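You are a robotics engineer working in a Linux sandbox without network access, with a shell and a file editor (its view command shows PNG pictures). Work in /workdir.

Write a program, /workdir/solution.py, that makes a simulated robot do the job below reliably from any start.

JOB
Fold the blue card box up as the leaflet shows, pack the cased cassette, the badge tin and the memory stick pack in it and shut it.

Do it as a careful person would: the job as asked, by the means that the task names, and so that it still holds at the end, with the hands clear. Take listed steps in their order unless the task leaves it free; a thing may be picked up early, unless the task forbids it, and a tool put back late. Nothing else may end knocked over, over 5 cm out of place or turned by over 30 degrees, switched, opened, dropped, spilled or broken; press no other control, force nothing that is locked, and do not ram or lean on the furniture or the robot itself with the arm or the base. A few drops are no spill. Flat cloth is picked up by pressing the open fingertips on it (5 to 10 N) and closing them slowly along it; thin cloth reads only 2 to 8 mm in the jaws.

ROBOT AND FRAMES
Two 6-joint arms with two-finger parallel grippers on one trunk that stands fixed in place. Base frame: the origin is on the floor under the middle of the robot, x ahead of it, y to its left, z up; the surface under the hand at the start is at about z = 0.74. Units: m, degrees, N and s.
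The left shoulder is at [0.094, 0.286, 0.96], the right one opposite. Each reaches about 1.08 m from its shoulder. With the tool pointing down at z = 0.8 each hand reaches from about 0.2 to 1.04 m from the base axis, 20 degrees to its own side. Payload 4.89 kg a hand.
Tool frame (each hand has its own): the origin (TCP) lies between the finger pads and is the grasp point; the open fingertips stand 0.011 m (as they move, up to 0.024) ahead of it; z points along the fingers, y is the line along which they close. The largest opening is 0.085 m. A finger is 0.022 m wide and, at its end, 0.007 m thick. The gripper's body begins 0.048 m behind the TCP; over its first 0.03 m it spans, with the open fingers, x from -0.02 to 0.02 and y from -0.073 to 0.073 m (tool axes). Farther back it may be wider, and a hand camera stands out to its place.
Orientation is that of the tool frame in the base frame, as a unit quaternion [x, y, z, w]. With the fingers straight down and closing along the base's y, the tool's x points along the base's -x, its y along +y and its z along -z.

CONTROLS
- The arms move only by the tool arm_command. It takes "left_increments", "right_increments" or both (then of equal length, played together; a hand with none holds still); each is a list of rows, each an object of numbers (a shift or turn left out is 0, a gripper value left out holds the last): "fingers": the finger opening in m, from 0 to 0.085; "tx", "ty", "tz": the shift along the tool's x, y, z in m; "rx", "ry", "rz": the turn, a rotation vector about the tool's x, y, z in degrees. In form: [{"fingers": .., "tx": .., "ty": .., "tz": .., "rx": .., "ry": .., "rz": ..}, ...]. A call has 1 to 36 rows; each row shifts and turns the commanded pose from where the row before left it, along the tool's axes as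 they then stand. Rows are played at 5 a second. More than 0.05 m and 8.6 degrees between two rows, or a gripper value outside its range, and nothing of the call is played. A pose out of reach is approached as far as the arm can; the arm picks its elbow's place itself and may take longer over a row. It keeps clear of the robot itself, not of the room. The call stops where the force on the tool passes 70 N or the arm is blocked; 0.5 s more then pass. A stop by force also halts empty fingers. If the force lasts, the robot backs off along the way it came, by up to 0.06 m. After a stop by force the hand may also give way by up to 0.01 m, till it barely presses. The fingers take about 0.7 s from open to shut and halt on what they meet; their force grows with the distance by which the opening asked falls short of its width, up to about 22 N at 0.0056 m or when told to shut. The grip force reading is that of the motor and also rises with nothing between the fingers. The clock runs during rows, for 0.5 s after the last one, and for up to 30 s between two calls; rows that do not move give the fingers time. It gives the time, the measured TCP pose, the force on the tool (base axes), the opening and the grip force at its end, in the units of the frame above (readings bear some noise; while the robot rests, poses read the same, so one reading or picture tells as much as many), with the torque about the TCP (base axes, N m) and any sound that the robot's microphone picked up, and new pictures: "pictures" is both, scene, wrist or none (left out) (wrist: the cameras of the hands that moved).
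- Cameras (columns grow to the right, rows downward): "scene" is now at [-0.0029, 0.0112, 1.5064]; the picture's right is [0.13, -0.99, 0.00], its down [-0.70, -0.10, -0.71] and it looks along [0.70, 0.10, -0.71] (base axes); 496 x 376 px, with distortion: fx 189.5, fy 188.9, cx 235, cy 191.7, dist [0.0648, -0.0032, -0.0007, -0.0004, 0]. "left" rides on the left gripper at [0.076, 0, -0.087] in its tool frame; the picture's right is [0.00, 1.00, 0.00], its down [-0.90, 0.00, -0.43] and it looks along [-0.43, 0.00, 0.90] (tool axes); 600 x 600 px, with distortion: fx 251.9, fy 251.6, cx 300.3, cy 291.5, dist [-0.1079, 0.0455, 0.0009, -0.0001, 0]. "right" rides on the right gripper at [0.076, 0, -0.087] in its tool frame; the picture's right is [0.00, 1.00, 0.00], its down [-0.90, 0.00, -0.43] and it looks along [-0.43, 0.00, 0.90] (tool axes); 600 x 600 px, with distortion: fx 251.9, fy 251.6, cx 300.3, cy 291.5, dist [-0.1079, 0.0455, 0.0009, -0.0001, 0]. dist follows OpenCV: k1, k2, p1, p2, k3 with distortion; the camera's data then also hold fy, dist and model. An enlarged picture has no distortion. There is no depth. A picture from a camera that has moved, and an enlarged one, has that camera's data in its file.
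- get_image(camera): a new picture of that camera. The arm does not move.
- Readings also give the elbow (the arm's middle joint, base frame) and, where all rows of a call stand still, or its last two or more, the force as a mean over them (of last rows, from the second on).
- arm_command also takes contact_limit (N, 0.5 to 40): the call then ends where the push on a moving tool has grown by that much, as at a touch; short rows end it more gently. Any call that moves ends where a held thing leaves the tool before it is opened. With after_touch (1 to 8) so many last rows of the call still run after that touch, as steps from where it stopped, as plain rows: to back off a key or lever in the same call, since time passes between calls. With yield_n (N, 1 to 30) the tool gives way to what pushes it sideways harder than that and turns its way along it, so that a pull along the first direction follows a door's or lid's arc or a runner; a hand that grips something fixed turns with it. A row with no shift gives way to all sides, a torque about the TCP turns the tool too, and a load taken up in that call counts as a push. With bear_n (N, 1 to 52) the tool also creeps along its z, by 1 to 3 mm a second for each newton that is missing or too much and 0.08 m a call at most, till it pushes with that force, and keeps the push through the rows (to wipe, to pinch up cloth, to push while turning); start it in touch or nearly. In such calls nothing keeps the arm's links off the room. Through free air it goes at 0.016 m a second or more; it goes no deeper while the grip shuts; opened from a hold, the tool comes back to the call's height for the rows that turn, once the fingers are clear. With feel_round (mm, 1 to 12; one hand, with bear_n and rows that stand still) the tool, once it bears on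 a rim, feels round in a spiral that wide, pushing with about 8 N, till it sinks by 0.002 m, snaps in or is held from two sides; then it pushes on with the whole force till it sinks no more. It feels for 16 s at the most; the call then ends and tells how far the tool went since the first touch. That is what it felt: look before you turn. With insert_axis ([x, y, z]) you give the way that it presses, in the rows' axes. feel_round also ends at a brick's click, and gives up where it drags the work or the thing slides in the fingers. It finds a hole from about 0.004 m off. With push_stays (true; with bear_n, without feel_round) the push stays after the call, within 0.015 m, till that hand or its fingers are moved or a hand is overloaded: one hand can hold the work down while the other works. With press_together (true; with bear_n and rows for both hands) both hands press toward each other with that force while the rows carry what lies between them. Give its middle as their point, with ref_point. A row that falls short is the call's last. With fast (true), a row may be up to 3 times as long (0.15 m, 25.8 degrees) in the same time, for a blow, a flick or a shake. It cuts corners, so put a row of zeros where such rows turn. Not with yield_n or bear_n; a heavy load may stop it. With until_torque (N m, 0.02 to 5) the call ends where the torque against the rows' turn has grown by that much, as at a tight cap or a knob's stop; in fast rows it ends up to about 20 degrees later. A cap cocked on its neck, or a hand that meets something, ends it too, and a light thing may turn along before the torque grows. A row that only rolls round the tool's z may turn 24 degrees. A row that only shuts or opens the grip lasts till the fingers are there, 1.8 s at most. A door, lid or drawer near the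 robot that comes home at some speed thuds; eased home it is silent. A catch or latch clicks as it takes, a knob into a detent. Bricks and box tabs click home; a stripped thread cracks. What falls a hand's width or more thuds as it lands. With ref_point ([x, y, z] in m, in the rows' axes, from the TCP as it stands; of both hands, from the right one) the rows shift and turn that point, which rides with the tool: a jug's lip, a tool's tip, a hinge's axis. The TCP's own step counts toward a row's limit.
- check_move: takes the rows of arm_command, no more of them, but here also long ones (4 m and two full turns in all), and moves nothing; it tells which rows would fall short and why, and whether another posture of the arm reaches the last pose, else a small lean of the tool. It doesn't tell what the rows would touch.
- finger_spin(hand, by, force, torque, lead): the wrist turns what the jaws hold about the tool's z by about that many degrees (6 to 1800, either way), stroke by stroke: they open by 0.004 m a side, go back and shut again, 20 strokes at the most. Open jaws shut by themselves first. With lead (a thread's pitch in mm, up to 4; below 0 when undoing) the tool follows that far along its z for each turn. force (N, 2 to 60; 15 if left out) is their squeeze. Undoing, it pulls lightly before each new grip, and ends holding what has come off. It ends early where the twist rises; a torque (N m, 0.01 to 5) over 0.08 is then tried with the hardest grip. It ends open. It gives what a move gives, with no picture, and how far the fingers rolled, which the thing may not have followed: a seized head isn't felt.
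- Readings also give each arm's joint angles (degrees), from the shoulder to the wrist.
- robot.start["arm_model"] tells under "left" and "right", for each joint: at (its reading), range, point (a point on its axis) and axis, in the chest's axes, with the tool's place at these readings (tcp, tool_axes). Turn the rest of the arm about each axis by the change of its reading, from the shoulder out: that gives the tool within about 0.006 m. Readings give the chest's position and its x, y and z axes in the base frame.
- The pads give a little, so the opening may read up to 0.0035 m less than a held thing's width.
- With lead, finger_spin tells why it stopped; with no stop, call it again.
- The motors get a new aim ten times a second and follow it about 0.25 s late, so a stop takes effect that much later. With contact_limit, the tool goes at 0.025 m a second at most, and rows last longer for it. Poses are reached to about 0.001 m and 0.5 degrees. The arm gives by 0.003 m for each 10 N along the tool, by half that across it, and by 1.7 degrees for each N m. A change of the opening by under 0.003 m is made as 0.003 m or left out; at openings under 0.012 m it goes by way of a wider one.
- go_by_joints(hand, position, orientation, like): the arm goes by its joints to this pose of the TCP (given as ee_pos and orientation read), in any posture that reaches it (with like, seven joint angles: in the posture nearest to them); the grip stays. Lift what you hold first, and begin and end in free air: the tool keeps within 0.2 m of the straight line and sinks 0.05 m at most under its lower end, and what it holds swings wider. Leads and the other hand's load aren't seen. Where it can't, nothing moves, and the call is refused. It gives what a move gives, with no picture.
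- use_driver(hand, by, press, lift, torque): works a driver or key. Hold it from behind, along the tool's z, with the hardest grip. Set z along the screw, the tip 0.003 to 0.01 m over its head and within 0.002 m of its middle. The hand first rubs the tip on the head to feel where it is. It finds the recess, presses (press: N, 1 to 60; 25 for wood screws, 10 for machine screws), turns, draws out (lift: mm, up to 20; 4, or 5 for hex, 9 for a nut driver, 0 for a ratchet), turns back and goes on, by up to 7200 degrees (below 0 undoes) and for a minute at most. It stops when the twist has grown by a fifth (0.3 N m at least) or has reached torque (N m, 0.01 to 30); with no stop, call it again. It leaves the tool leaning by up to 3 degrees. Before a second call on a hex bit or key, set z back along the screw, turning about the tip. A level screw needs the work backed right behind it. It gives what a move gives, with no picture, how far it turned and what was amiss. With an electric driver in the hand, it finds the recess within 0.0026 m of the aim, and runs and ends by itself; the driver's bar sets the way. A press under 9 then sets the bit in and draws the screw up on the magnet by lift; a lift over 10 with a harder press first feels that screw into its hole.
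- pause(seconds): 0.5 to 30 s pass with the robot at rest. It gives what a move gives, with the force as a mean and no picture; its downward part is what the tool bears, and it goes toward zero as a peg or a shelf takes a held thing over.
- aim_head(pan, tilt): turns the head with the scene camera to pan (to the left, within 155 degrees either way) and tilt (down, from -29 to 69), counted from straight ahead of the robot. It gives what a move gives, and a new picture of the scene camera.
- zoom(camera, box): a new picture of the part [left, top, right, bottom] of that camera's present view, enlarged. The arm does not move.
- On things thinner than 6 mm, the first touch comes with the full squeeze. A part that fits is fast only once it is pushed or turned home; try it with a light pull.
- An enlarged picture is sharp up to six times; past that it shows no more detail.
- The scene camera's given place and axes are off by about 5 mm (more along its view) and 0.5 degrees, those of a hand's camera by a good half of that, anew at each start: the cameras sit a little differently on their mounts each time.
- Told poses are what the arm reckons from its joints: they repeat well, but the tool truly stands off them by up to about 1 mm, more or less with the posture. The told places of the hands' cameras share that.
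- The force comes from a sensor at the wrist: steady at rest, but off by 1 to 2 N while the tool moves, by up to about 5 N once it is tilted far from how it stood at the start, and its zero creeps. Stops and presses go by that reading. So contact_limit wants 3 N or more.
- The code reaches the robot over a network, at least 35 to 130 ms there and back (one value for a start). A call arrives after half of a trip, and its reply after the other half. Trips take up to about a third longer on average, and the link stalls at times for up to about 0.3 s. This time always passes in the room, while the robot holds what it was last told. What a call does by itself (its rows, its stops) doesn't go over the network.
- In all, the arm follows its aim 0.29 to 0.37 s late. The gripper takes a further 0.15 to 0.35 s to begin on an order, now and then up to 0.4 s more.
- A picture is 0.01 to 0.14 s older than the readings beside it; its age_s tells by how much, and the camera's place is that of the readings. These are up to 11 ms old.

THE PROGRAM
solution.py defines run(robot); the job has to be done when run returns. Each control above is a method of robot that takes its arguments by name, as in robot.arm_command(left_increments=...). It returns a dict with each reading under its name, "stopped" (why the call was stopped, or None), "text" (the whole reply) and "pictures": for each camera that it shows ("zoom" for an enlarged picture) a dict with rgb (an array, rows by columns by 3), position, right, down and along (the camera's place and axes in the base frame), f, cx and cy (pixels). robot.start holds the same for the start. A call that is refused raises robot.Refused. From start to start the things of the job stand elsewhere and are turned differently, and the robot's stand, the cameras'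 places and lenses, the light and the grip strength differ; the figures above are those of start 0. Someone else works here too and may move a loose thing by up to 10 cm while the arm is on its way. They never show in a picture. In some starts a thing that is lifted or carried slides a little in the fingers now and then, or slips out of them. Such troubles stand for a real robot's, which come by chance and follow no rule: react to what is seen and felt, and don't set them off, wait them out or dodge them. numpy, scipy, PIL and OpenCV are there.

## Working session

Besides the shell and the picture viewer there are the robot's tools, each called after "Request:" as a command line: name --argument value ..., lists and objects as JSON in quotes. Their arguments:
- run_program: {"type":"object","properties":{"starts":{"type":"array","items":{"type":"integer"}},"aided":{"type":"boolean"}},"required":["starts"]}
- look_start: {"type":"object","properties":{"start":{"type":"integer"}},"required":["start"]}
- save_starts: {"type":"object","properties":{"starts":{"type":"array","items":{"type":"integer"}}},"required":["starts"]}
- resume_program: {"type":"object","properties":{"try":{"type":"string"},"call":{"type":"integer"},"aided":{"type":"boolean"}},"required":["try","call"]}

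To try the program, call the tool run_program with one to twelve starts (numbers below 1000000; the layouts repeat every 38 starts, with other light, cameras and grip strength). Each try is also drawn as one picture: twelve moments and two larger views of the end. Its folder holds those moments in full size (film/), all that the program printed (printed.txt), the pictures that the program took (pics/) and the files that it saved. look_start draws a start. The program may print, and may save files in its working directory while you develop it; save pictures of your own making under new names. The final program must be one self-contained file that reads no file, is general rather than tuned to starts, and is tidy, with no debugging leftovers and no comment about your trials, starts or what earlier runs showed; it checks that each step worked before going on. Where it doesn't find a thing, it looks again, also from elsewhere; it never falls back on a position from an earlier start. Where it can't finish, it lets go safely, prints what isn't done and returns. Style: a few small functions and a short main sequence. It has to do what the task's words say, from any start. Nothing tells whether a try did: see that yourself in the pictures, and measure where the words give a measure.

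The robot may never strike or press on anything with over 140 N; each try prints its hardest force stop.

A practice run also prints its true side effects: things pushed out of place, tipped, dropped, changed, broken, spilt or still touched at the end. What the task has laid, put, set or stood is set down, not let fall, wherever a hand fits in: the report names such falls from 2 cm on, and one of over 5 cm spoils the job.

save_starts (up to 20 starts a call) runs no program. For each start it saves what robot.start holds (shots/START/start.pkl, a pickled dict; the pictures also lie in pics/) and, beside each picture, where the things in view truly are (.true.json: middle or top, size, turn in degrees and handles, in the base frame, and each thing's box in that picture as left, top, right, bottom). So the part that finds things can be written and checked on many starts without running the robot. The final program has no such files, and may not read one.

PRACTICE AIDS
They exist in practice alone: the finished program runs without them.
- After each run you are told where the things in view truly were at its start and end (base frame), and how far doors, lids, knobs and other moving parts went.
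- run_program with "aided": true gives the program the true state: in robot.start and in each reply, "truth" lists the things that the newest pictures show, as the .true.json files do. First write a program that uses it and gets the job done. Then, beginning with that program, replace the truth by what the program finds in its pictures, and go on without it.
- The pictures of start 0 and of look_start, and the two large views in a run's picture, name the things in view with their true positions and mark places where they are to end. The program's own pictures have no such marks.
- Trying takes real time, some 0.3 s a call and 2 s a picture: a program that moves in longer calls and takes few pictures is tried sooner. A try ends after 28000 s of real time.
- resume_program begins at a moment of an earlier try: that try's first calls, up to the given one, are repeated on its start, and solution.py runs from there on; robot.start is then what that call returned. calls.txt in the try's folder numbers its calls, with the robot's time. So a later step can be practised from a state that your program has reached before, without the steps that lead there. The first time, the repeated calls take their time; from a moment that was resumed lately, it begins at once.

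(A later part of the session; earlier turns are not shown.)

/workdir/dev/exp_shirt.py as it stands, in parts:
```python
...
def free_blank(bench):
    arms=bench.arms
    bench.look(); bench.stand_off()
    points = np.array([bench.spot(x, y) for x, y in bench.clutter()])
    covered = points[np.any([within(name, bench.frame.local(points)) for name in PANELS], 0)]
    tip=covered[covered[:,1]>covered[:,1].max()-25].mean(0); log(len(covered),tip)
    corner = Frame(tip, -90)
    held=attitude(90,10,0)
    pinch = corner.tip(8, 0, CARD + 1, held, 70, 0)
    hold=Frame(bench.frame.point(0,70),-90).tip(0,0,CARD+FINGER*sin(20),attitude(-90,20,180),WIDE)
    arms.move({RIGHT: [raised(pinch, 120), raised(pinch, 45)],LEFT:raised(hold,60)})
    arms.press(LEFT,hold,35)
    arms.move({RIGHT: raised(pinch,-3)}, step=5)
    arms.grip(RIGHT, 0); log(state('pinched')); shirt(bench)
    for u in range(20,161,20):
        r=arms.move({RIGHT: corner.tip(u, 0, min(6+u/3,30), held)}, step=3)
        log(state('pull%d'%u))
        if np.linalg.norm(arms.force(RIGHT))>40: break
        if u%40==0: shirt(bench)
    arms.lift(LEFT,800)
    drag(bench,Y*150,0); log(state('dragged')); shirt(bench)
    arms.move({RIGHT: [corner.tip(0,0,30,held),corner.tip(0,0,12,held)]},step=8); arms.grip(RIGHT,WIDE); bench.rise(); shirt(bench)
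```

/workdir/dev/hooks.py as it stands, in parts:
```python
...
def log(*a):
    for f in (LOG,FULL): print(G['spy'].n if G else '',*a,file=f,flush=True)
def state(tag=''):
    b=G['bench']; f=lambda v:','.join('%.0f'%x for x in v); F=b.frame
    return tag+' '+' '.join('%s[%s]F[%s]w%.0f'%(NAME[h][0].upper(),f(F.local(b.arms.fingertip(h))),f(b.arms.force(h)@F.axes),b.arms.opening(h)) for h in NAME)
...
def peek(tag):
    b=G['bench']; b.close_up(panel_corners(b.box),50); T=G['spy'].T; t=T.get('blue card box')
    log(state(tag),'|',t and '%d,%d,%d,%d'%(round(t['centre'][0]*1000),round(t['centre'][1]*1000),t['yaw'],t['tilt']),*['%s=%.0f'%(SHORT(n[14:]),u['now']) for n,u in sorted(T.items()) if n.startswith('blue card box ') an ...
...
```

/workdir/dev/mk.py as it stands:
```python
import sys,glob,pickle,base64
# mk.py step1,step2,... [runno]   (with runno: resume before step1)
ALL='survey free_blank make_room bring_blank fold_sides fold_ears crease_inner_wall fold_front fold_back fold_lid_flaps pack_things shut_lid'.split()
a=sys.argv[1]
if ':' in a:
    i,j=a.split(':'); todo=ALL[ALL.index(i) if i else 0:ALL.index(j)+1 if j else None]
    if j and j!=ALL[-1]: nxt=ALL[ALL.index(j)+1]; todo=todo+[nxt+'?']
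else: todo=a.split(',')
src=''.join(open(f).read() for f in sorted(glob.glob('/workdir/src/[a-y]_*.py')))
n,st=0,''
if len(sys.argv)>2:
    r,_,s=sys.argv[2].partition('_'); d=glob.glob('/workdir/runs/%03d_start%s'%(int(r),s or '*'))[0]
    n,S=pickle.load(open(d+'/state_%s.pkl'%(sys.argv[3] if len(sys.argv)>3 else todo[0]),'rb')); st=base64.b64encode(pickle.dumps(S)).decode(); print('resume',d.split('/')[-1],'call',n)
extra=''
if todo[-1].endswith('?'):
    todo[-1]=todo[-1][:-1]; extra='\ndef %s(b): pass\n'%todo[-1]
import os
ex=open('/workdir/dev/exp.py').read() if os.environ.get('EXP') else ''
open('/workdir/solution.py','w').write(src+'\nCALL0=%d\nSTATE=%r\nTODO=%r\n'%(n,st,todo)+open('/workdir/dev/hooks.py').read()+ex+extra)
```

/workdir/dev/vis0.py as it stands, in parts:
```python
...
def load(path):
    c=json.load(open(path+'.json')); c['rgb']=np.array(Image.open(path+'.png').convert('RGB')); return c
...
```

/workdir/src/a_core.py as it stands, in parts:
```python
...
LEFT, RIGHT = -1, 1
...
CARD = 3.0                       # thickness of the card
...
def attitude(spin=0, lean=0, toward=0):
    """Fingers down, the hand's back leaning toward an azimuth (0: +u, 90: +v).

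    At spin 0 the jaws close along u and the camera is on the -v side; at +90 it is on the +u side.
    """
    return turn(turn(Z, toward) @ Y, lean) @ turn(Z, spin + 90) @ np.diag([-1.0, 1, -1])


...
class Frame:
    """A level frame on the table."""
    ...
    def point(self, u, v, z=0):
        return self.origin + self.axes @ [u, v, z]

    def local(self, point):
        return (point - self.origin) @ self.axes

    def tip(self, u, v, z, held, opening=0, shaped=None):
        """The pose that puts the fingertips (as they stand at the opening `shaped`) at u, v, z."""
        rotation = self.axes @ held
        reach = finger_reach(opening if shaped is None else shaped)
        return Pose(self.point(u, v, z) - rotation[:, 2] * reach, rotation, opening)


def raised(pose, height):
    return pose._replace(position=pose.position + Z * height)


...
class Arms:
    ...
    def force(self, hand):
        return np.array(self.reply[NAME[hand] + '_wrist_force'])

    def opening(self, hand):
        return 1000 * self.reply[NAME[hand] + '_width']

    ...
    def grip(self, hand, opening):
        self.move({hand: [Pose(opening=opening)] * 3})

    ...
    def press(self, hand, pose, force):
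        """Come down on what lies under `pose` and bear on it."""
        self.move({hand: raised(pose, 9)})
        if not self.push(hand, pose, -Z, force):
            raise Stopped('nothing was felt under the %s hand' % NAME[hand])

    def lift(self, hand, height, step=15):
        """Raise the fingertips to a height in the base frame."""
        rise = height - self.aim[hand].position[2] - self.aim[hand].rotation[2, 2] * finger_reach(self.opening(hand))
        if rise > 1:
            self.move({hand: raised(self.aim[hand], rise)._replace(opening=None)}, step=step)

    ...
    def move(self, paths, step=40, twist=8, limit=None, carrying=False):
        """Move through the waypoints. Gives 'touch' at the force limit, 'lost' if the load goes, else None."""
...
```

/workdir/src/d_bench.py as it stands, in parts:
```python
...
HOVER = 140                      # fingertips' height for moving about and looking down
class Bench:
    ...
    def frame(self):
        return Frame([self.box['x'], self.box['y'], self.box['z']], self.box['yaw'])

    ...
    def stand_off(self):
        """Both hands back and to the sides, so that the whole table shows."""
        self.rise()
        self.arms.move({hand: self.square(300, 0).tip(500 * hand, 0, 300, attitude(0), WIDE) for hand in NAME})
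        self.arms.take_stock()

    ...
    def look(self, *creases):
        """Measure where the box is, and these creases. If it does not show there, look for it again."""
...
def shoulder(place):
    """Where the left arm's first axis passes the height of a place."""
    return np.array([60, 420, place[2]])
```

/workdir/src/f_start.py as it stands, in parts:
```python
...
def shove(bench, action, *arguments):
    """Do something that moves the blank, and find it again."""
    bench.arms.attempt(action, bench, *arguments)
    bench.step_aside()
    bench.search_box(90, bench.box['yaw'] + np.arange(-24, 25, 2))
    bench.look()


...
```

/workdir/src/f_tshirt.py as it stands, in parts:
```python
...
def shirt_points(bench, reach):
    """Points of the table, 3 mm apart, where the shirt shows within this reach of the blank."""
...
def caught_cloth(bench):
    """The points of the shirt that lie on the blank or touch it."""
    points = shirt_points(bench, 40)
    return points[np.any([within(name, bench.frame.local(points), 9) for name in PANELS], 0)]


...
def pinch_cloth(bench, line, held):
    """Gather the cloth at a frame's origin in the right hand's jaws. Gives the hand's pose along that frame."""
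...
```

Request:
run_program --starts '[10,47,51]' --aided true

```text
start 10: the program ran to its end; ended at 106 s after 53 calls; force stops 1, the hardest at 70 N; side effects: set box lid is still touched; set box flap is still touched; merch tee is still touched; picture: runs/099_start10/film.png
truly, at the start (base frame, m): blue card box middle [0.644, -0.154, 0.742], turned -171.0 degrees; cased cassette middle [0.753, 0.019, 0.775], turned -26.0 degrees; blue card box inside top [0.644, -0.156, 0.743], turned -171.0 degrees; badge tin middle [0.546, 0.116, 0.749], turned -11.0 degrees; memory stick pack middle [0.674, 0.127, 0.748], turned -12.0 degrees; cover nut middle [0.654, 0.34, 0.855], turned -90.0 degrees; head cover middle [0.654, 0.34, 0.827], turned -90.0 degrees; tape echo mix knob middle [0.6, 0.256, 0.778], turned to 135.0 degrees (shut 0.0, open 270.0); tape echo repeat knob middle [0.6, 0.298, 0.778], turned to 135.0 degrees (shut 0.0, open 270.0); blue card box back wall middle [0.659, -0.252, 0.742], turned to 0.3 degrees (shut 90.0, open 0.0); tape echo time knob middle [0.6, 0.34, 0.778], turned to 135.0 degrees (shut 0.0, open 270.0); blue card box lid middle [0.673, -0.345, 0.743], turned to 0.8 degrees (shut 90.0, open 0.0); blue card box right back ear middle [0.541, -0.27, 0.742], turned to 0.0 degrees (shut 90.0, open 0.0); blue card box right lid wing middle [0.566, -0.365, 0.743], turned to -0.0 degrees (shut 90.0, open 0.0); tape echo middle [0.689, 0.34, 0.8], turned -90.0 degrees; blue card box left back ear middle [0.776, -0.234, 0.742], turned to 0.0 degrees (shut 90.0, open 0.0)
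truly, at the end (base frame, m): blue card box middle [0.624, -0.032, 0.748], turned -168.0 degrees; cased cassette middle [0.781, 0.056, 0.775], turned -62.0 degrees; blue card box inside top [0.624, -0.034, 0.75], turned -168.0 degrees; badge tin middle [0.538, 0.159, 0.749], turned -17.0 degrees; memory stick pack middle [0.667, 0.176, 0.748], turned 4.0 degrees; blue card box lid flap middle [0.684, -0.309, 0.748], turned to 0.0 degrees (shut 90.0, open 0.0); blue card box lid middle [0.665, -0.221, 0.748], turned to 0.1 degrees (shut 90.0, open 0.0); blue card box right lid wing middle [0.559, -0.247, 0.742], turned to 1.5 degrees (shut 90.0, open 0.0); blue card box left lid wing middle [0.772, -0.201, 0.754], turned to 0.0 degrees (shut 90.0, open 0.0); blue card box back wall middle [0.645, -0.129, 0.748], turned to -0.2 degrees (shut 90.0, open 0.0); blue card box right back ear middle [0.529, -0.154, 0.743], turned to 1.0 degrees (shut 90.0, open 0.0); teal t-shirt middle [0.666, -0.517, 0.761], its own corners (two of the hem, then the upper outer ends) [[0.617, -0.573, 0.745], [0.641, -0.533, 0.742], [0.684, -0.587, 0.741], [0.645, -0.298, 0.742]], the middle of its top edge [0.709, -0.471, 0.742], 30% lying open; blue card box left back ear middle [0.761, -0.103, 0.755], turned to 0.6 degrees (shut 90.0, open 0.0); box leaflet middle [0.931, -0.192, 0.873], turned -91.0 degrees; blue card box right side middle [0.507, -0.058, 0.742], turned to 1.5 degrees (shut 90.0, open 0.0); blue card box left side middle [0.74, -0.007, 0.755], turned to 1.0 degrees (shut 90.0, open 0.0)
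truly, parts that move: tape echo mix knob turns from 0 (shut) to 270 (open) degrees: 135 at the start, 135 to 135 on the way, 135 at the end; tape echo repeat knob turns from 0 (shut) to 270 (open) degrees: 135 at the start, 135 to 135 on the way, 135 at the end; blue card box back wall turns from 90 (shut) to 0 (open) degrees: 0.3 at the start, -0.4 to 0.5 on the way, -0.2 at the end; tape echo time knob turns from 0 (shut) to 270 (open) degrees: 135 at the start, 135 to 135 on the way, 135 at the end; blue card box lid turns from 90 (shut) to 0 (open) degrees: 0.8 at the start, 0.1 to 0.8 on the way, 0.1 at the end; blue card box right back ear turns from 90 (shut) to 0 (open) degrees: 0 at the start, 0 to 1.2 on the way, 1 at the end; blue card box right lid wing turns from 90 (shut) to 0 (open) degrees: -0 at the start, -0 to 1.5 on the way, 1.5 at the end; blue card box left back ear turns from 90 (shut) to 0 (open) degrees: 0 at the start, 0 to 0.8 on the way, 0.6 at the end
FAILED in free_blank Stopped('an arm was stopped: stopped in row 24 (right hand): the force on the tool passed its limit at 70 N (the readings are from after the stop); the commanded pose is now the measured one')

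start 47: the program ran to its end; ended at 119 s after 54 calls; force stops 1, the hardest at 70 N; side effects: merch tee is still touched; picture: runs/099_start47/film.png
truly, at the start (base frame, m): blue card box middle [0.646, -0.172, 0.742], turned 162.0 degrees; cased cassette middle [0.687, 0.114, 0.775], turned -18.0 degrees; blue card box inside top [0.645, -0.174, 0.744], turned 162.0 degrees; badge tin middle [0.476, 0.132, 0.749], turned -93.0 degrees; memory stick pack middle [0.803, 0.103, 0.748], turned 52.0 degrees; cover nut middle [0.654, 0.39, 0.855], turned -90.0 degrees; head cover middle [0.654, 0.39, 0.827], turned -90.0 degrees; tape echo mix knob middle [0.6, 0.306, 0.778], turned to 135.0 degrees (shut 0.0, open 270.0); tape echo repeat knob middle [0.6, 0.348, 0.778], turned to 135.0 degrees (shut 0.0, open 270.0); tape echo middle [0.689, 0.39, 0.8], turned -90.0 degrees; tape echo time knob middle [0.6, 0.39, 0.778], turned to 135.0 degrees (shut 0.0, open 270.0); blue card box left lid wing middle [0.687, -0.393, 0.743], turned to -0.0 degrees (shut 90.0, open 0.0); teal t-shirt middle [0.674, -0.508, 0.767], its own corners (two of the hem, then the upper outer ends) [[0.62, -0.531, 0.746], [0.646, -0.484, 0.742], [0.684, -0.541, 0.741], [0.672, -0.361, 0.748]], the middle of its top edge [0.715, -0.47, 0.742], 20% lying open; blue card box lid middle [0.585, -0.356, 0.743], turned to -0.0 degrees (shut 90.0, open 0.0); blue card box left back ear middle [0.727, -0.303, 0.743], turned to -0.0 degrees (shut 90.0, open 0.0); blue card box back wall middle [0.614, -0.266, 0.743], turned to 0.1 degrees (shut 90.0, open 0.0)
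truly, at the end (base frame, m): blue card box middle [0.608, -0.142, 0.745], turned 163.0 degrees; cased cassette middle [0.687, 0.114, 0.775], turned -18.0 degrees; blue card box inside top [0.607, -0.144, 0.747], turned 163.0 degrees; badge tin middle [0.476, 0.132, 0.749], turned -93.0 degrees; memory stick pack middle [0.803, 0.103, 0.748], turned 52.0 degrees; blue card box lid flap middle [0.526, -0.413, 0.745], turned to -0.6 degrees (shut 90.0, open 0.0); teal t-shirt middle [0.655, -0.492, 0.762], its own corners (two of the hem, then the upper outer ends) [[0.601, -0.522, 0.746], [0.639, -0.48, 0.741], [0.684, -0.54, 0.741], [0.639, -0.333, 0.751]], the middle of its top edge [0.699, -0.458, 0.742], 23% lying open; blue card box left lid wing middle [0.656, -0.362, 0.743], turned to 1.3 degrees (shut 90.0, open 0.0); blue card box lid middle [0.552, -0.328, 0.746], turned to -1.0 degrees (shut 90.0, open 0.0); blue card box right lid wing middle [0.447, -0.299, 0.748], turned to -0.0 degrees (shut 90.0, open 0.0); blue card box left back ear middle [0.693, -0.271, 0.744], turned to 0.4 degrees (shut 90.0, open 0.0); blue card box back wall middle [0.579, -0.238, 0.746], turned to -0.1 degrees (shut 90.0, open 0.0); blue card box right back ear middle [0.465, -0.203, 0.75], turned to 0.4 degrees (shut 90.0, open 0.0); blue card box left side middle [0.722, -0.177, 0.742], turned to 0.6 degrees (shut 90.0, open 0.0); blue card box right side middle [0.494, -0.108, 0.749], turned to 0.6 degrees (shut 90.0, open 0.0); blue card box left front ear middle [0.751, -0.079, 0.742], turned to 0.6 degrees (shut 90.0, open 0.0)
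truly, parts that move: tape echo mix knob turns from 0 (shut) to 270 (open) degrees: 135 at the start, 135 to 135 on the way, 135 at the end; tape echo repeat knob turns from 0 (shut) to 270 (open) degrees: 135 at the start, 135 to 135 on the way, 135 at the end; tape echo time knob turns from 0 (shut) to 270 (open) degrees: 135 at the start, 135 to 135 on the way, 135 at the end; blue card box left lid wing turns from 90 (shut) to 0 (open) degrees: -0 at the start, -0 to 1.5 on the way, 1.3 at the end; blue card box lid turns from 90 (shut) to 0 (open) degrees: -0 at the start, -1.3 to 0.2 on the way, -1 at the end; blue card box left back ear turns from 90 (shut) to 0 (open) degrees: -0 at the start, -0 to 0.4 on the way, 0.4 at the end; blue card box back wall turns from 90 (shut) to 0 (open) degrees: 0.1 at the start, -0.2 to 0.9 on the way, -0.1 at the end; blue card box right lid wing turns from 90 (shut) to 0 (open) degrees: -0 at the start, -0 to -0 on the way, -0 at the end
FAILED in free_blank Stopped('an arm was stopped: stopped in row 6 (left hand): the force on the tool passed its limit at 70 N (the readings are from after the stop); the commanded pose is now the measured one')

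start 51: the program ran to its end; ended at 114 s after 55 calls; force stops 1, the hardest at 70 N; side effects: merch tee is still touched; picture: runs/099_start51/film.png
truly, at the start (base frame, m): blue card box middle [0.71, -0.218, 0.742], turned 168.0 degrees; cased cassette middle [0.746, 0.009, 0.775], turned 5.0 degrees; blue card box inside top [0.71, -0.22, 0.743], turned 168.0 degrees; badge tin middle [0.646, 0.147, 0.749], turned -53.0 degrees; memory stick pack middle [0.881, 0.025, 0.748], turned -119.0 degrees; blue card box back wall middle [0.69, -0.315, 0.742], turned to 0.4 degrees (shut 90.0, open 0.0); blue card box right back ear middle [0.574, -0.291, 0.742], turned to -0.0 degrees (shut 90.0, open 0.0); cover nut middle [0.704, 0.34, 0.855], turned -90.0 degrees; blue card box lid middle [0.671, -0.408, 0.743], turned to 0.3 degrees (shut 90.0, open 0.0); blue card box right side middle [0.593, -0.194, 0.742], turned to -0.0 degrees (shut 90.0, open 0.0); blue card box right lid wing middle [0.563, -0.388, 0.743], turned to -0.0 degrees (shut 90.0, open 0.0); tape echo mix knob middle [0.65, 0.256, 0.778], turned to 135.0 degrees (shut 0.0, open 270.0); head cover middle [0.704, 0.34, 0.827], turned -90.0 degrees; tape echo repeat knob middle [0.65, 0.298, 0.778], turned to 135.0 degrees (shut 0.0, open 270.0); blue card box left back ear middle [0.806, -0.339, 0.742], turned to -0.0 degrees (shut 90.0, open 0.0); tape echo time knob middle [0.65, 0.34, 0.778], turned to 135.0 degrees (shut 0.0, open 270.0)
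truly, at the end (base frame, m): blue card box middle [0.684, -0.119, 0.743], turned 172.0 degrees; cased cassette middle [0.746, 0.061, 0.775], turned -6.0 degrees; blue card box inside top [0.683, -0.12, 0.744], turned 172.0 degrees; memory stick pack middle [0.881, 0.025, 0.748], turned -119.0 degrees; blue card box lid flap middle [0.643, -0.398, 0.743], turned to 0.6 degrees (shut 90.0, open 0.0); blue card box lid middle [0.656, -0.31, 0.744], turned to -1.0 degrees (shut 90.0, open 0.0); blue card box left lid wing middle [0.763, -0.328, 0.743], turned to -0.0 degrees (shut 90.0, open 0.0); blue card box right lid wing middle [0.547, -0.297, 0.743], turned to -0.0 degrees (shut 90.0, open 0.0); teal t-shirt middle [0.714, -0.523, 0.761], its own corners (two of the hem, then the upper outer ends) [[0.667, -0.571, 0.745], [0.691, -0.53, 0.742], [0.733, -0.586, 0.741], [0.698, -0.319, 0.756]], the middle of its top edge [0.75, -0.471, 0.743], 27% lying open; blue card box back wall middle [0.669, -0.217, 0.744], turned to -0.4 degrees (shut 90.0, open 0.0); blue card box left back ear middle [0.787, -0.233, 0.745], turned to 0.4 degrees (shut 90.0, open 0.0); blue card box right back ear middle [0.552, -0.199, 0.745], turned to 0.5 degrees (shut 90.0, open 0.0); blue card box left side middle [0.802, -0.136, 0.743], turned to 0.4 degrees (shut 90.0, open 0.0); blue card box right side middle [0.566, -0.101, 0.743], turned to 0.5 degrees (shut 90.0, open 0.0); blue card box front wall middle [0.698, -0.02, 0.742], turned to 0.4 degrees (shut 90.0, open 0.0); blue card box left front ear middle [0.816, -0.035, 0.742], turned to 0.4 degrees (shut 90.0, open 0.0)
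truly, parts that move: blue card box back wall turns from 90 (shut) to 0 (open) degrees: 0.4 at the start, -0.4 to 0.7 on the way, -0.4 at the end; blue card box right back ear turns from 90 (shut) to 0 (open) degrees: -0 at the start, -0 to 0.5 on the way, 0.5 at the end; blue card box lid turns from 90 (shut) to 0 (open) degrees: 0.3 at the start, -1.7 to 0.4 on the way, -1 at the end; blue card box right side turns from 90 (shut) to 0 (open) degrees: -0 at the start, -0 to 0.5 on the way, 0.5 at the end; blue card box right lid wing turns from 90 (shut) to 0 (open) degrees: -0 at the start, -0 to -0 on the way, -0 at the end; tape echo mix knob turns from 0 (shut) to 270 (open) degrees: 135 at the start, 135 to 135 on the way, 135 at the end; tape echo repeat knob turns from 0 (shut) to 270 (open) degrees: 135 at the start, 135 to 135 on the way, 135 at the end; blue card box left back ear turns from 90 (shut) to 0 (open) degrees: -0 at the start, -0 to 0.5 on the way, 0.4 at the end
FAILED in free_blank Stopped('an arm was stopped: stopped in row 6 (left hand): the force on the tool passed its limit at 70 N (the readings are from after the stop) (hand on the other arm); the commanded pose is now the measured one')
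```

```bash
cd /workdir; for s in 10 47 51; do grep -v "look\|edge\|limits\|calib" runs/099_start$s/log.txt | head -12 | cut -c1-200; tail -2 runs/099_start$s/full.txt | head -0; grep -B3 STOP runs/099_start$s/full.txt | cut -c1-150; done; python3 - <<'E'
import cv2,numpy as np,glob
ims=[cv2.imread(sorted(glob.glob(f'/workdir/runs/099_start{s}/film/*'))[-1]) for s in (10,47,51)]
print(ims[0].shape)
cv2.imwrite('/tmp/c.png',np.hstack([cv2.resize(i,(640,int(640*i.shape[0]/i.shape[1]))) for i in ims]))
E
```

```text
0 == survey t=0
23 == free_blank t=42
25 caught 291 [ 27.1 294.3]
26 teal 4318 [ 690.9 -569.7]
26 origin [ 643.8 -154.2  740. ] -171.17050755542166 start 4.195754049683862 hu -40.80424595031614 reach 1091.1476381367247
29 drag [-25.4 107. ] 0
36 caught 245 [ 22.7 295. ]
36 origin [632.  -91.6 740. ] -171.79517611935282 start 3.1682119994265707 hu -41.83178800057343 reach 1034.1219114950857
39   STOP stopped in row 4 (left hand): the held thing left the tool; the commanded pose is now the 
40 drag [-17.8  74.8] 0
47 caught 270 [ 26.2 294.2]
47 origin [621.2 -29.  740. ] -169.52033360917372 start 4.707589536915227 hu -40.29241046308477 reach 983.4554250084891
36 origin [632.  -91.6 740. ] -171.79517611935282 start 3.1682119994265707 hu -41.83178800057343 reach 1034.1219114950857
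37 drag:917 L[-1,-3,10]F[0,0,2]w40 R[386,356,299]F[0,0,-1]w85 
38 drag:918 L[-2,-3,5]F[4,-2,21]w41 R[387,355,299]F[0,0,-1]w85 
39   STOP stopped in row 4 (left hand): the held thing left the tool; the commanded pose is now the 
--
51 grip:138 L[219,-578,299]F[-1,1,0]w85 R[24,267,6]F[1,-1,6]w5 
52 pinch_cloth:995 L[219,-578,299]F[-0,1,1]w85 R[25,267,7]F[-0,-0,1]w5 
52 pinched L[219,-578,299]F[-0,1,1]w85 R[25,267,7]F[-0,-0,1]w5
53   STOP stopped in row 24 (right hand): the force on the tool passed its limit at 70 N (the readin
0 == survey t=0
23 == free_blank t=43
25 caught 827 [-88.6 239.7]
26 teal 4455 [ 690.4 -521.4]
26 origin [ 645.1 -172.3  739.6] -198.46484356825798 start -39.31430083996168 hu 5.685699160038318 reach 998.3097229958346
29 drag [-14.8  37.2] 0
36 caught 860 [-89.2 238.2]
36 origin [ 624.1 -181.3  739.6] -197.1884851642022 start -38.2382396751882 hu 6.761760324811803 reach 1000.2871541434494
39 drag [-14.8  37.2] 0
46 caught 812 [-88.3 239.9]
46 origin [ 615.3 -147.4  739.6] -195.09482068944993 start -40.7659801624326 hu 4.234019837567402 reach 975.8285327346082
51 pinched L[473,-543,299]F[-0,-0,0]w85 R[-63,265,12]F[1,2,13]w7
52   NOTE left hand out of reach, approached as far as the arm can: row 25 (row 25: the arm would meet the other arm; short by 0.039 m and 4.0 degrees
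52 free_blank:1628 L[18,270,109]F[-1,-1,-0]w0 R[-63,266,12]F[1,1,12]w7 
53 press:153 L[2,303,33]F[17,-8,19]w0 R[-67,267,11]F[-16,9,11]w6 
54   STOP stopped in row 6 (left hand): the force on the tool passed its limit at 70 N (the readings
0 == survey t=0
23 == free_blank t=42
25 caught 1027 [-53.6 259.9]
26 teal 4454 [ 742.  -571.5]
26 origin [ 710.8 -218.5  739.8] -191.85662102011665 start 3.021510976332899 hu 48.0215109763329 reach 1067.6061878859389
29 drag [-37.9 103.3] 0
36 caught 950 [-50.6 263. ]
36 origin [ 692.6 -148.6  739.8] -188.52587720896528 start 5.589329667184742 hu 50.58932966718474 reach 1010.3409749332561
39   STOP stopped in row 3 (left hand): the held thing left the tool; the commanded pose is now the 
40 drag [-15.8  43.1] 0
47 caught 943 [-49.9 263.5]
47 origin [ 686.1 -116.1  739.8] -188.00474128038866 start 3.138736712784182 hu 48.13873671278418 reach 983.1479401503207
36 origin [ 692.6 -148.6  739.8] -188.52587720896528 start 5.589329667184742 hu 50.58932966718474 reach 1010.3409749332561
37 drag:917 L[4,2,13]F[-0,-1,0]w40 R[336,407,301]F[0,0,0]w85 
38 drag:918 L[3,2,5]F[3,-2,14]w40 R[336,407,301]F[0,0,0]w85 
39   STOP stopped in row 3 (left hand): the held thing left the tool; the commanded pose is now the 
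--
53   NOTE left hand out of reach, approached as far as the arm can: row 25 (row 25: the arm would meet the other arm; short by 0.034 m and 3.0 degrees
53 free_blank:1628 L[59,273,105]F[0,-0,2]w0 R[-17,268,6]F[0,0,3]w4 
54 press:153 L[44,302,47]F[21,-19,46]w0 R[-21,271,5]F[-13,15,-6]w3 
55   STOP stopped in row 6 (left hand): the force on the tool passed its limit at 70 N (the readings
(400, 640, 3)
```

View /tmp/c.png

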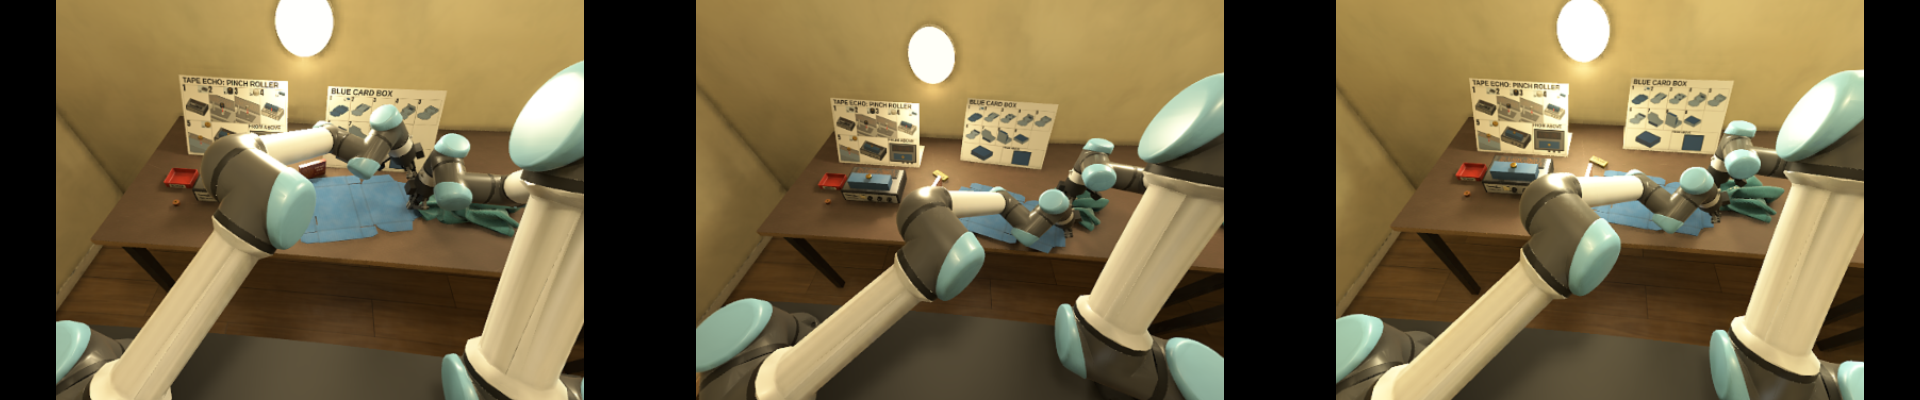

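```bash
cd /workdir; head -10 dev/exp_wiggle.py > dev/exp.py; cat >> dev/exp.py <<'E'
CM=[]
G['show']=('lf','l','bw','llw','rlw')
def free_blank(bench):
    arms=bench.arms
    bench.look(); bench.stand_off()
    caught = caught_cloth(bench)
    for rnd in range(2):
        loc=bench.frame.local(caught); on=loc[np.abs(loc[:,1]-265.5)<9]
        side=np.sign(on[:,0].mean()); start=(on[:,0]*side).min()
        hu=side*max(start-35,-60)
        F=bench.frame
        hold=F.point(hu,297); d=np.linalg.norm(hold-shoulder(hold)); log('start',start*side,'hu',hu,'reach',d)
        pts=F.local(shirt_points(bench,80)); band=pts[np.abs(pts[:,1]-330)<10]; pu=np.clip(side*(start+30),*np.percentile(band[:,0],[25,75])); log('pu',pu)
        jaws = pinch_cloth(bench, Frame(F.point(pu,330), F.yaw), attitude(180,15,90))
        log(state('pinched'))
        def at(v,z): return F.tip(pu,v,z,attitude(180,25,90))
        arms.move({RIGHT:at(322,25)},step=8)
        hp=F.tip(hu,297+8.4, CARD + 5, attitude(0, 35, 270))
        arms.move({LEFT: [F.tip(hu,200,140,attitude(0,35,270)),F.tip(hu,290,40,attitude(0,35,270))]}); arms.press(LEFT, hp, 25); peek('held')
        for z in range(40,200,12):
            arms.move({RIGHT:at(315-z/6,z)},step=4); peek('up%d'%z)
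            f=np.linalg.norm(arms.force(RIGHT))
            if f>36 or arms.opening(RIGHT)<0.8: break
        arms.move({RIGHT:[at(340,z*0.7),at(360,15)]},step=8); peek('down')
        arms.grip(RIGHT,60); arms.lift(RIGHT, bench.box['z'] + HOVER); arms.move({LEFT: raised(hp, 8)}, step=3); log(state('up'))
        shove(bench,lambda b:None); bench.stand_off(); caught=caught_cloth(bench)
        loc=bench.frame.local(caught)
        if not (np.abs(loc[:,1]-265.5)<9).any(): break
E
cat > /tmp/st.py <<'E'
import pickle,sys
# state at call 47 of run 099
for s,(x,y,yaw) in {10:(621.2,-29,-169.5),47:(615.3,-147.4,-195.1),51:(686.1,-116.1,-188)}.items():
    n,S=pickle.load(open(f'/workdir/runs/099_start{s}/state_free_blank.pkl','rb'))
    S['box'].update(x=x,y=y,yaw=yaw); pickle.dump((46 if s==47 else 47,S),open(f'/workdir/runs/099_start{s}/state_near.pkl','wb'))
E
python3 /tmp/st.py; sed -i 's/^    bench.look(); bench.stand_off()/    arms.take_stock(); bench.stand_off()/' dev/exp.py; EXP=1 python3 dev/mk.py free_blank 99_51 near; sed -n 44,49p runs/099_start51/calls.txt | cut -c1-100
```

```text
resume 099_start51 call 47
44 79.5 s arm_command
45 79.5 s zoom
46 82.9 s arm_command
47 83.0 s zoom
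48 86.3 s arm_command
49 90.4 s arm_command
```

Request:
resume_program --try "099_start51" --call 47 --aided true

```text
start 51: the program ran to its end; ended at 236 s after 111 calls; force stops 0; side effects: merch tee was pushed out of place; picture: runs/100_start51/film.png
truly, at the start (base frame, m): blue card box middle [0.71, -0.218, 0.742], turned 168.0 degrees; cased cassette middle [0.746, 0.009, 0.775], turned 5.0 degrees; blue card box inside top [0.71, -0.22, 0.743], turned 168.0 degrees; badge tin middle [0.646, 0.147, 0.749], turned -53.0 degrees; memory stick pack middle [0.881, 0.025, 0.748], turned -119.0 degrees; blue card box back wall middle [0.69, -0.315, 0.742], turned to 0.4 degrees (shut 90.0, open 0.0); blue card box right back ear middle [0.574, -0.291, 0.742], turned to -0.0 degrees (shut 90.0, open 0.0); cover nut middle [0.704, 0.34, 0.855], turned -90.0 degrees; blue card box lid middle [0.671, -0.408, 0.743], turned to 0.3 degrees (shut 90.0, open 0.0); blue card box right side middle [0.593, -0.194, 0.742], turned to -0.0 degrees (shut 90.0, open 0.0); blue card box right lid wing middle [0.563, -0.388, 0.743], turned to -0.0 degrees (shut 90.0, open 0.0); tape echo mix knob middle [0.65, 0.256, 0.778], turned to 135.0 degrees (shut 0.0, open 270.0); head cover middle [0.704, 0.34, 0.827], turned -90.0 degrees; tape echo repeat knob middle [0.65, 0.298, 0.778], turned to 135.0 degrees (shut 0.0, open 270.0); blue card box left back ear middle [0.806, -0.339, 0.742], turned to -0.0 degrees (shut 90.0, open 0.0); tape echo time knob middle [0.65, 0.34, 0.778], turned to 135.0 degrees (shut 0.0, open 270.0)
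truly, at the end (base frame, m): blue card box middle [0.694, -0.128, 0.745], turned 175.0 degrees; cased cassette middle [0.746, 0.061, 0.775], turned -6.0 degrees; blue card box inside top [0.694, -0.13, 0.747], turned 175.0 degrees; badge tin middle [0.646, 0.147, 0.749], turned -53.0 degrees; memory stick pack middle [0.881, 0.025, 0.748], turned -119.0 degrees; blue card box right lid wing middle [0.568, -0.313, 0.75], turned to 1.4 degrees (shut 90.0, open 0.0)
truly, parts that move: blue card box back wall turns from 90 (shut) to 0 (open) degrees: 0.4 at the start, -1.6 to 7.7 on the way, 3.2 at the end; blue card box right back ear turns from 90 (shut) to 0 (open) degrees: -0 at the start, -0 to 0.5 on the way, 0.5 at the end; blue card box lid turns from 90 (shut) to 0 (open) degrees: 0.3 at the start, -35 to 1.7 on the way, -6.5 at the end; blue card box right side turns from 90 (shut) to 0 (open) degrees: -0 at the start, -0 to 1.8 on the way, 1.3 at the end; blue card box right lid wing turns from 90 (shut) to 0 (open) degrees: -0 at the start, -0 to 13.4 on the way, 1.4 at the end; tape echo mix knob turns from 0 (shut) to 270 (open) degrees: 135 at the start, 135 to 135 on the way, 135 at the end; tape echo repeat knob turns from 0 (shut) to 270 (open) degrees: 135 at the start, 135 to 135 on the way, 135 at the end; blue card box left back ear turns from 90 (shut) to 0 (open) degrees: -0 at the start, -0 to 0.5 on the way, 0.2 at the end
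```

```bash
cd /workdir; cat runs/100_*/log.txt | cut -c1-200 | head -60
```

```text
47 == free_blank t=0
49 caught 945 [-49.9 263.5]
49 start 3.143338614832412 hu 38.14333861483241 reach 989.7795975384046
50 pu -56.08770526720558
55 pinched L[469,-557,301]F[-0,-0,-0]w85 R[-56,329,8]F[-0,0,2]w12
65 held L[35,305,10]F[5,-5,26]w0 R[-55,321,25]F[-1,1,-1]w12 | 689,-121,175,1 bw=-0 llw=-0 lf=-1 rlw=2
67 up40 L[35,305,10]F[4,-5,27]w0 R[-55,306,39]F[-0,1,-3]w12 | 689,-121,175,2 bw=-0 llw=-0 lf=-1 rlw=2
69 up52 L[35,305,10]F[3,-3,24]w0 R[-56,305,50]F[-0,1,-5]w11 | 689,-121,175,1 bw=-0 llw=-0 lf=-0 rlw=2
71 up64 L[35,305,11]F[4,-3,28]w0 R[-55,303,61]F[0,1,-7]w11 | 689,-121,175,4 bw=-0 llw=-0 lf=-1 rlw=3
73 up76 L[35,305,11]F[4,-2,28]w0 R[-55,301,74]F[-0,0,-8]w11 | 690,-121,175,4 bw=-0 llw=-0 lf=-1 rlw=4
75 up88 L[35,305,12]F[4,-3,29]w0 R[-55,299,85]F[0,1,-10]w10 | 690,-122,175,6 bw=-0 llw=-0 lf=-1 rlw=5
77 up100 L[35,305,13]F[6,-2,32]w0 R[-55,297,97]F[1,1,-10]w10 | 689,-122,174,8 bw=-1 llw=-0 lf=-1 rlw=7
79 up112 L[35,305,15]F[9,-4,35]w0 R[-55,294,108]F[1,2,-12]w10 | 688,-123,174,12 bw=-1 llw=-0 lf=-2 rlw=10
81 up124 L[36,306,17]F[9,-4,38]w0 R[-55,293,120]F[1,1,-14]w10 | 687,-123,174,16 bw=-2 llw=-0 lf=-2 rlw=13
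83 up136 L[34,304,10]F[2,-4,26]w0 R[-56,291,134]F[0,1,-4]w8 | 689,-120,175,2 bw=-0 llw=-0 lf=-1 rlw=2
85 up148 L[34,304,10]F[2,-4,27]w0 R[-55,289,145]F[0,1,-7]w8 | 689,-120,175,2 bw=-0 llw=-0 lf=-1 rlw=2
87 up160 L[34,304,12]F[4,-5,29]w0 R[-56,287,157]F[0,1,-8]w8 | 688,-120,175,6 bw=-0 llw=-0 lf=-1 rlw=5
89 up172 L[34,305,14]F[6,-5,33]w0 R[-56,285,169]F[1,1,-10]w8 | 688,-121,175,10 bw=-1 llw=-0 lf=-1 rlw=8
91 up184 L[35,305,15]F[7,-5,35]w0 R[-55,283,179]F[1,2,-11]w8 | 687,-122,175,12 bw=-2 llw=-0 lf=-2 rlw=10
93 up196 L[35,305,17]F[9,-5,38]w0 R[-55,281,191]F[1,2,-12]w8 | 685,-123,174,17 bw=-2 llw=-0 lf=-1 rlw=13
95 down L[33,305,10]F[0,-2,26]w0 R[-55,360,16]F[-1,-1,6]w8 | 691,-121,175,2 bw=-1 llw=-0 lf=0 rlw=2
98 up L[36,304,16]F[-1,-1,1]w0 R[-57,363,138]F[-1,0,0]w61
103 look 0.70 692.8,-120.9,-185.2 T(690,-120,175,0)
105 caught 623 [-52.6 271.6]
105 start -8.574245774879609 hu 26.425754225120393 reach 1015.8233406105644
106 pu -54.71048924529719
111 pinched L[446,-583,301]F[0,-1,-0]w85 R[-55,330,8]F[-1,-0,3]w10
118 held L[23,304,10]F[3,-4,25]w0 R[-55,322,24]F[-0,-0,-1]w10 | 692,-129,175,1 bw=-0 llw=-0 lf=-1 rlw=2
120 up40 L[23,304,10]F[4,-4,26]w0 R[-54,309,38]F[0,2,-4]w10 | 692,-129,175,2 bw=-0 llw=-0 lf=-1 rlw=2
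122 up52 L[23,304,12]F[4,-5,28]w0 R[-54,306,50]F[-1,3,-6]w10 | 691,-129,175,3 bw=-0 llw=-0 lf=-1 rlw=3
124 up64 L[23,304,12]F[4,-5,28]w0 R[-55,304,61]F[0,1,-9]w10 | 691,-129,175,3 bw=-0 llw=-0 lf=-1 rlw=3
126 up76 L[23,304,12]F[4,-3,29]w0 R[-55,302,71]F[-0,1,-12]w10 | 692,-130,175,3 bw=-0 llw=-0 lf=-1 rlw=3
128 up88 L[23,305,14]F[5,-4,32]w0 R[-55,300,83]F[-0,-0,-14]w9 | 694,-131,175,5 bw=-0 llw=-0 lf=-1 rlw=5
130 up100 L[24,305,16]F[5,-4,34]w0 R[-54,297,95]F[0,0,-16]w8 | 695,-131,174,7 bw=-1 llw=-0 lf=-1 rlw=6
132 up112 L[23,305,17]F[5,-3,36]w0 R[-55,296,106]F[1,0,-18]w8 | 695,-132,174,8 bw=2 llw=-0 lf=1 rlw=6
134 up124 L[23,306,19]F[6,-2,40]w0 R[-55,294,118]F[0,1,-18]w8 | 693,-136,174,12 bw=5 llw=-0 lf=8 rlw=4
136 up136 L[23,306,21]F[9,-4,43]w0 R[-55,292,130]F[0,1,-19]w8 | 691,-142,174,15 bw=7 llw=-0 lf=13 rlw=3
138 up148 L[22,305,15]F[3,-3,32]w0 R[-55,291,144]F[-1,0,-14]w7 | 693,-131,175,7 bw=3 llw=-0 lf=3 rlw=3
140 up160 L[22,306,18]F[6,-4,36]w0 R[-54,288,154]F[-1,1,-16]w7 | 693,-132,175,10 bw=2 llw=-0 lf=3 rlw=6
142 up172 L[23,306,20]F[7,-3,41]w0 R[-55,286,167]F[-1,2,-18]w6 | 691,-136,175,13 bw=5 llw=-0 lf=8 rlw=5
144 up184 L[22,306,19]F[5,-3,39]w0 R[-55,285,179]F[-2,1,-15]w5 | 692,-132,175,11 bw=2 llw=-0 lf=4 rlw=6
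146 up196 L[22,306,21]F[6,-4,41]w0 R[-55,283,190]F[-1,0,-17]w5 | 692,-132,175,13 bw=2 llw=-0 lf=3 rlw=8
148 down L[21,306,10]F[-3,3,23]w0 R[-56,361,20]F[0,-4,17]w5 | 697,-131,175,1 bw=3 llw=-0 lf=2 rlw=1
151 up L[24,303,13]F[0,-1,1]w0 R[-55,363,138]F[-0,0,1]w60
156 look 0.59 699.1,-129.0,-184.3 T(694,-128,175,2)
158 caught 377 [-49.4 282.5]
158 done t=236
```

```bash
cd /workdir; python3 - <<'E'
import cv2,numpy as np,glob
d='/workdir/runs/100_start51/'
a=np.hstack([cv2.resize(cv2.imread(d+f'map_c{i}.png'),(533,453)) for i in range(3)])
p=sorted(glob.glob(d+'pics/*.png')); print(len(p))
b=np.hstack([cv2.resize(cv2.imread(p[i]),(533,404)) for i in (9,16,-6)])
cv2.imwrite('/tmp/c.png',np.vstack([a,b]))
E
```

```text
42
```

View /tmp/c.png

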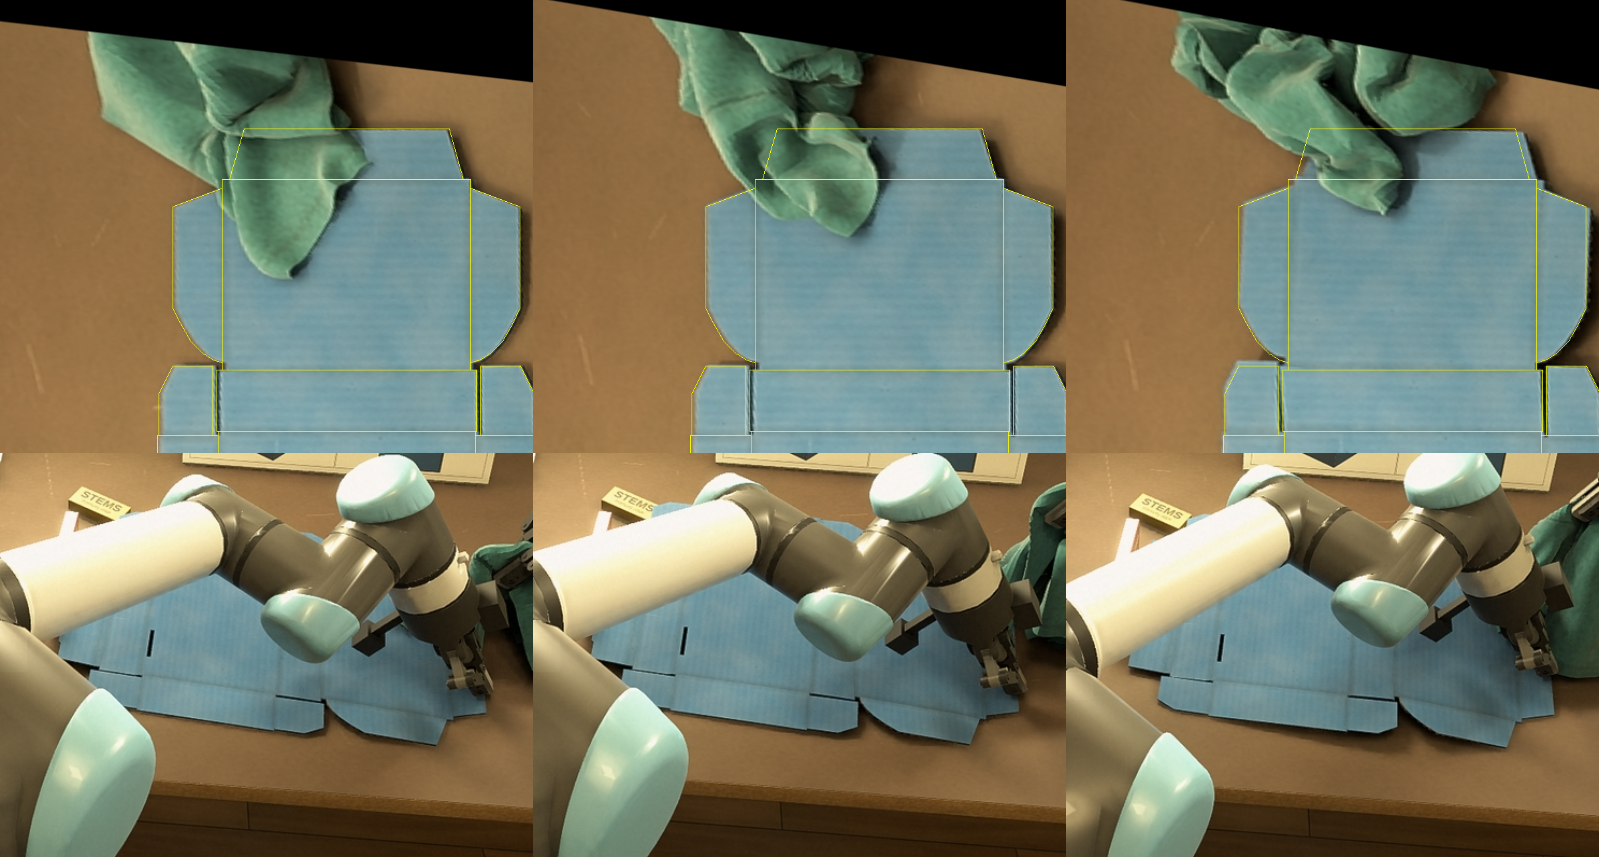

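```bash
cd /workdir; grep -E "^(13[89]|14[0-9]|15[0-2]) " runs/098_start85/full.txt | cut -c1-120; echo; grep -E "^(24[2-9]|25[0-5]) " runs/098_start89/full.txt | cut -c1-120; echo;  grep -E "^(15[1-6]) " runs/100_start51/full.txt | cut -c1-120
```

```text
138 slide_out_B:1618 L[86,238,9]F[-13,2,38]w0 R[-200,261,8]F[31,-5,6]w7 
139 slide_out_B:1620 L[84,238,9]F[-18,3,37]w0 R[-206,261,8]F[38,-4,5]w8 
140 slide_out_B:1618 L[84,238,9]F[-16,1,38]w0 R[-208,261,9]F[32,-6,4]w7 
141 slide_out_B:1620 L[83,238,9]F[-18,2,37]w0 R[-214,261,8]F[38,-3,5]w8 
142 slide_out_B:1618 L[84,237,9]F[-18,1,38]w0 R[-216,260,9]F[32,-5,5]w7 
143 slide_out_B:1618 L[84,237,9]F[-16,-0,38]w0 R[-216,260,9]F[31,-6,5]w7 
143 slid B [-42.1 265.5] 46 17/7 15/7 17/7 17/7 19/7 23/8 20/8 22/7 21/8 25/8 29/8 35/9 w20/7 29/8 36/8 w24/7 25/6 32/7 
144 slide_out_B:1623 L[84,237,8]F[-14,-1,39]w0 R[-180,264,12]F[1,-1,1]w5 
145 grip:138 L[84,237,9]F[-14,-1,39]w0 R[-181,264,17]F[-0,-0,0]w60 
146 lift:161 L[84,237,9]F[-13,-1,38]w0 R[-181,264,141]F[0,0,-0]w60 
147 slide_out_B:1626 L[94,238,15]F[2,1,-0]w0 R[-181,264,141]F[1,-0,-0]w60 
148 lift:161 L[94,237,119]F[2,0,-1]w0 R[-181,264,140]F[0,0,-0]w60 
149 step_aside:639 L[85,-310,170]F[1,1,0]w0 R[-116,425,171]F[0,-0,-0]w0 
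151 step_aside:639 L[52,-311,170]F[1,0,-0]w0 R[-72,436,171]F[0,-0,-0]w0 
152 LOOK FAILED 0.17 535.0,-239.2,-189.4 T(515,-324,165,0)

242 slide_out_B:1620 L[83,239,9]F[-20,7,42]w0 R[-136,258,4]F[37,-12,2]w8 
243 slide_out_B:1618 L[85,238,9]F[-13,4,44]w0 R[-141,257,5]F[25,-12,-1]w8 
244 slide_out_B:1620 L[83,239,9]F[-17,7,42]w0 R[-144,258,4]F[40,-10,2]w8 
245 slide_out_B:1618 L[87,240,7]F[-9,8,41]w0 R[-158,264,8]F[-1,-0,2]w7 
245 slid B [-74.8 265.5] 13 13/8 24/8 34/8 w26/8 40/8 w26/8 40/8 w27/8 39/8 w26/8 39/8 w28/8 42/8 w2/7
246 slide_out_B:1623 L[88,240,7]F[-9,8,41]w0 R[-156,264,9]F[-3,-0,1]w7 
247 grip:138 L[89,239,7]F[-5,6,42]w0 R[-157,264,15]F[-8,0,0]w60 
248 lift:161 L[89,239,7]F[-6,5,41]w0 R[-157,264,140]F[-3,0,-1]w62 
249 slide_out_B:1626 L[95,235,11]F[1,0,-2]w0 R[-157,264,139]F[-2,0,-1]w62 
250 lift:161 L[95,236,115]F[4,-0,-2]w0 R[-158,264,139]F[-5,1,-0]w60 
251   STOP stopped in row 7 (right hand): the held thing left the tool; the commanded pose is now the
252 step_aside:639 L[-11,-305,170]F[0,-0,-0]w0 R[17,435,170]F[-1,-0,0]w0 
254 step_aside:639 L[-135,-298,170]F[-0,0,-0]w0 R[180,398,171]F[-1,-0,-0]w0 
255 LOOK FAILED 0.30 668.0,-242.8,-155.8 T(685,-262,-155,5) rw=0/29

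151 free_blank:1630 L[24,303,13]F[0,-1,1]w0 R[-55,363,138]F[-0,0,1]w60 
151 up L[24,303,13]F[0,-1,1]w0 R[-55,363,138]F[-0,0,1]w60
152 lift:161 L[24,304,116]F[-0,-1,1]w0 R[-55,363,138]F[-0,0,1]w60 
153 step_aside:639 L[27,-311,168]F[-0,-0,-0]w0 R[-40,437,167]F[-0,-0,1]w0 
155 step_aside:639 L[28,-308,171]F[-0,-1,-0]w0 R[-40,437,171]F[-0,0,1]w0 
156 look 0.59 699.1,-129.0,-184.3 T(694,-128,175,2)
```

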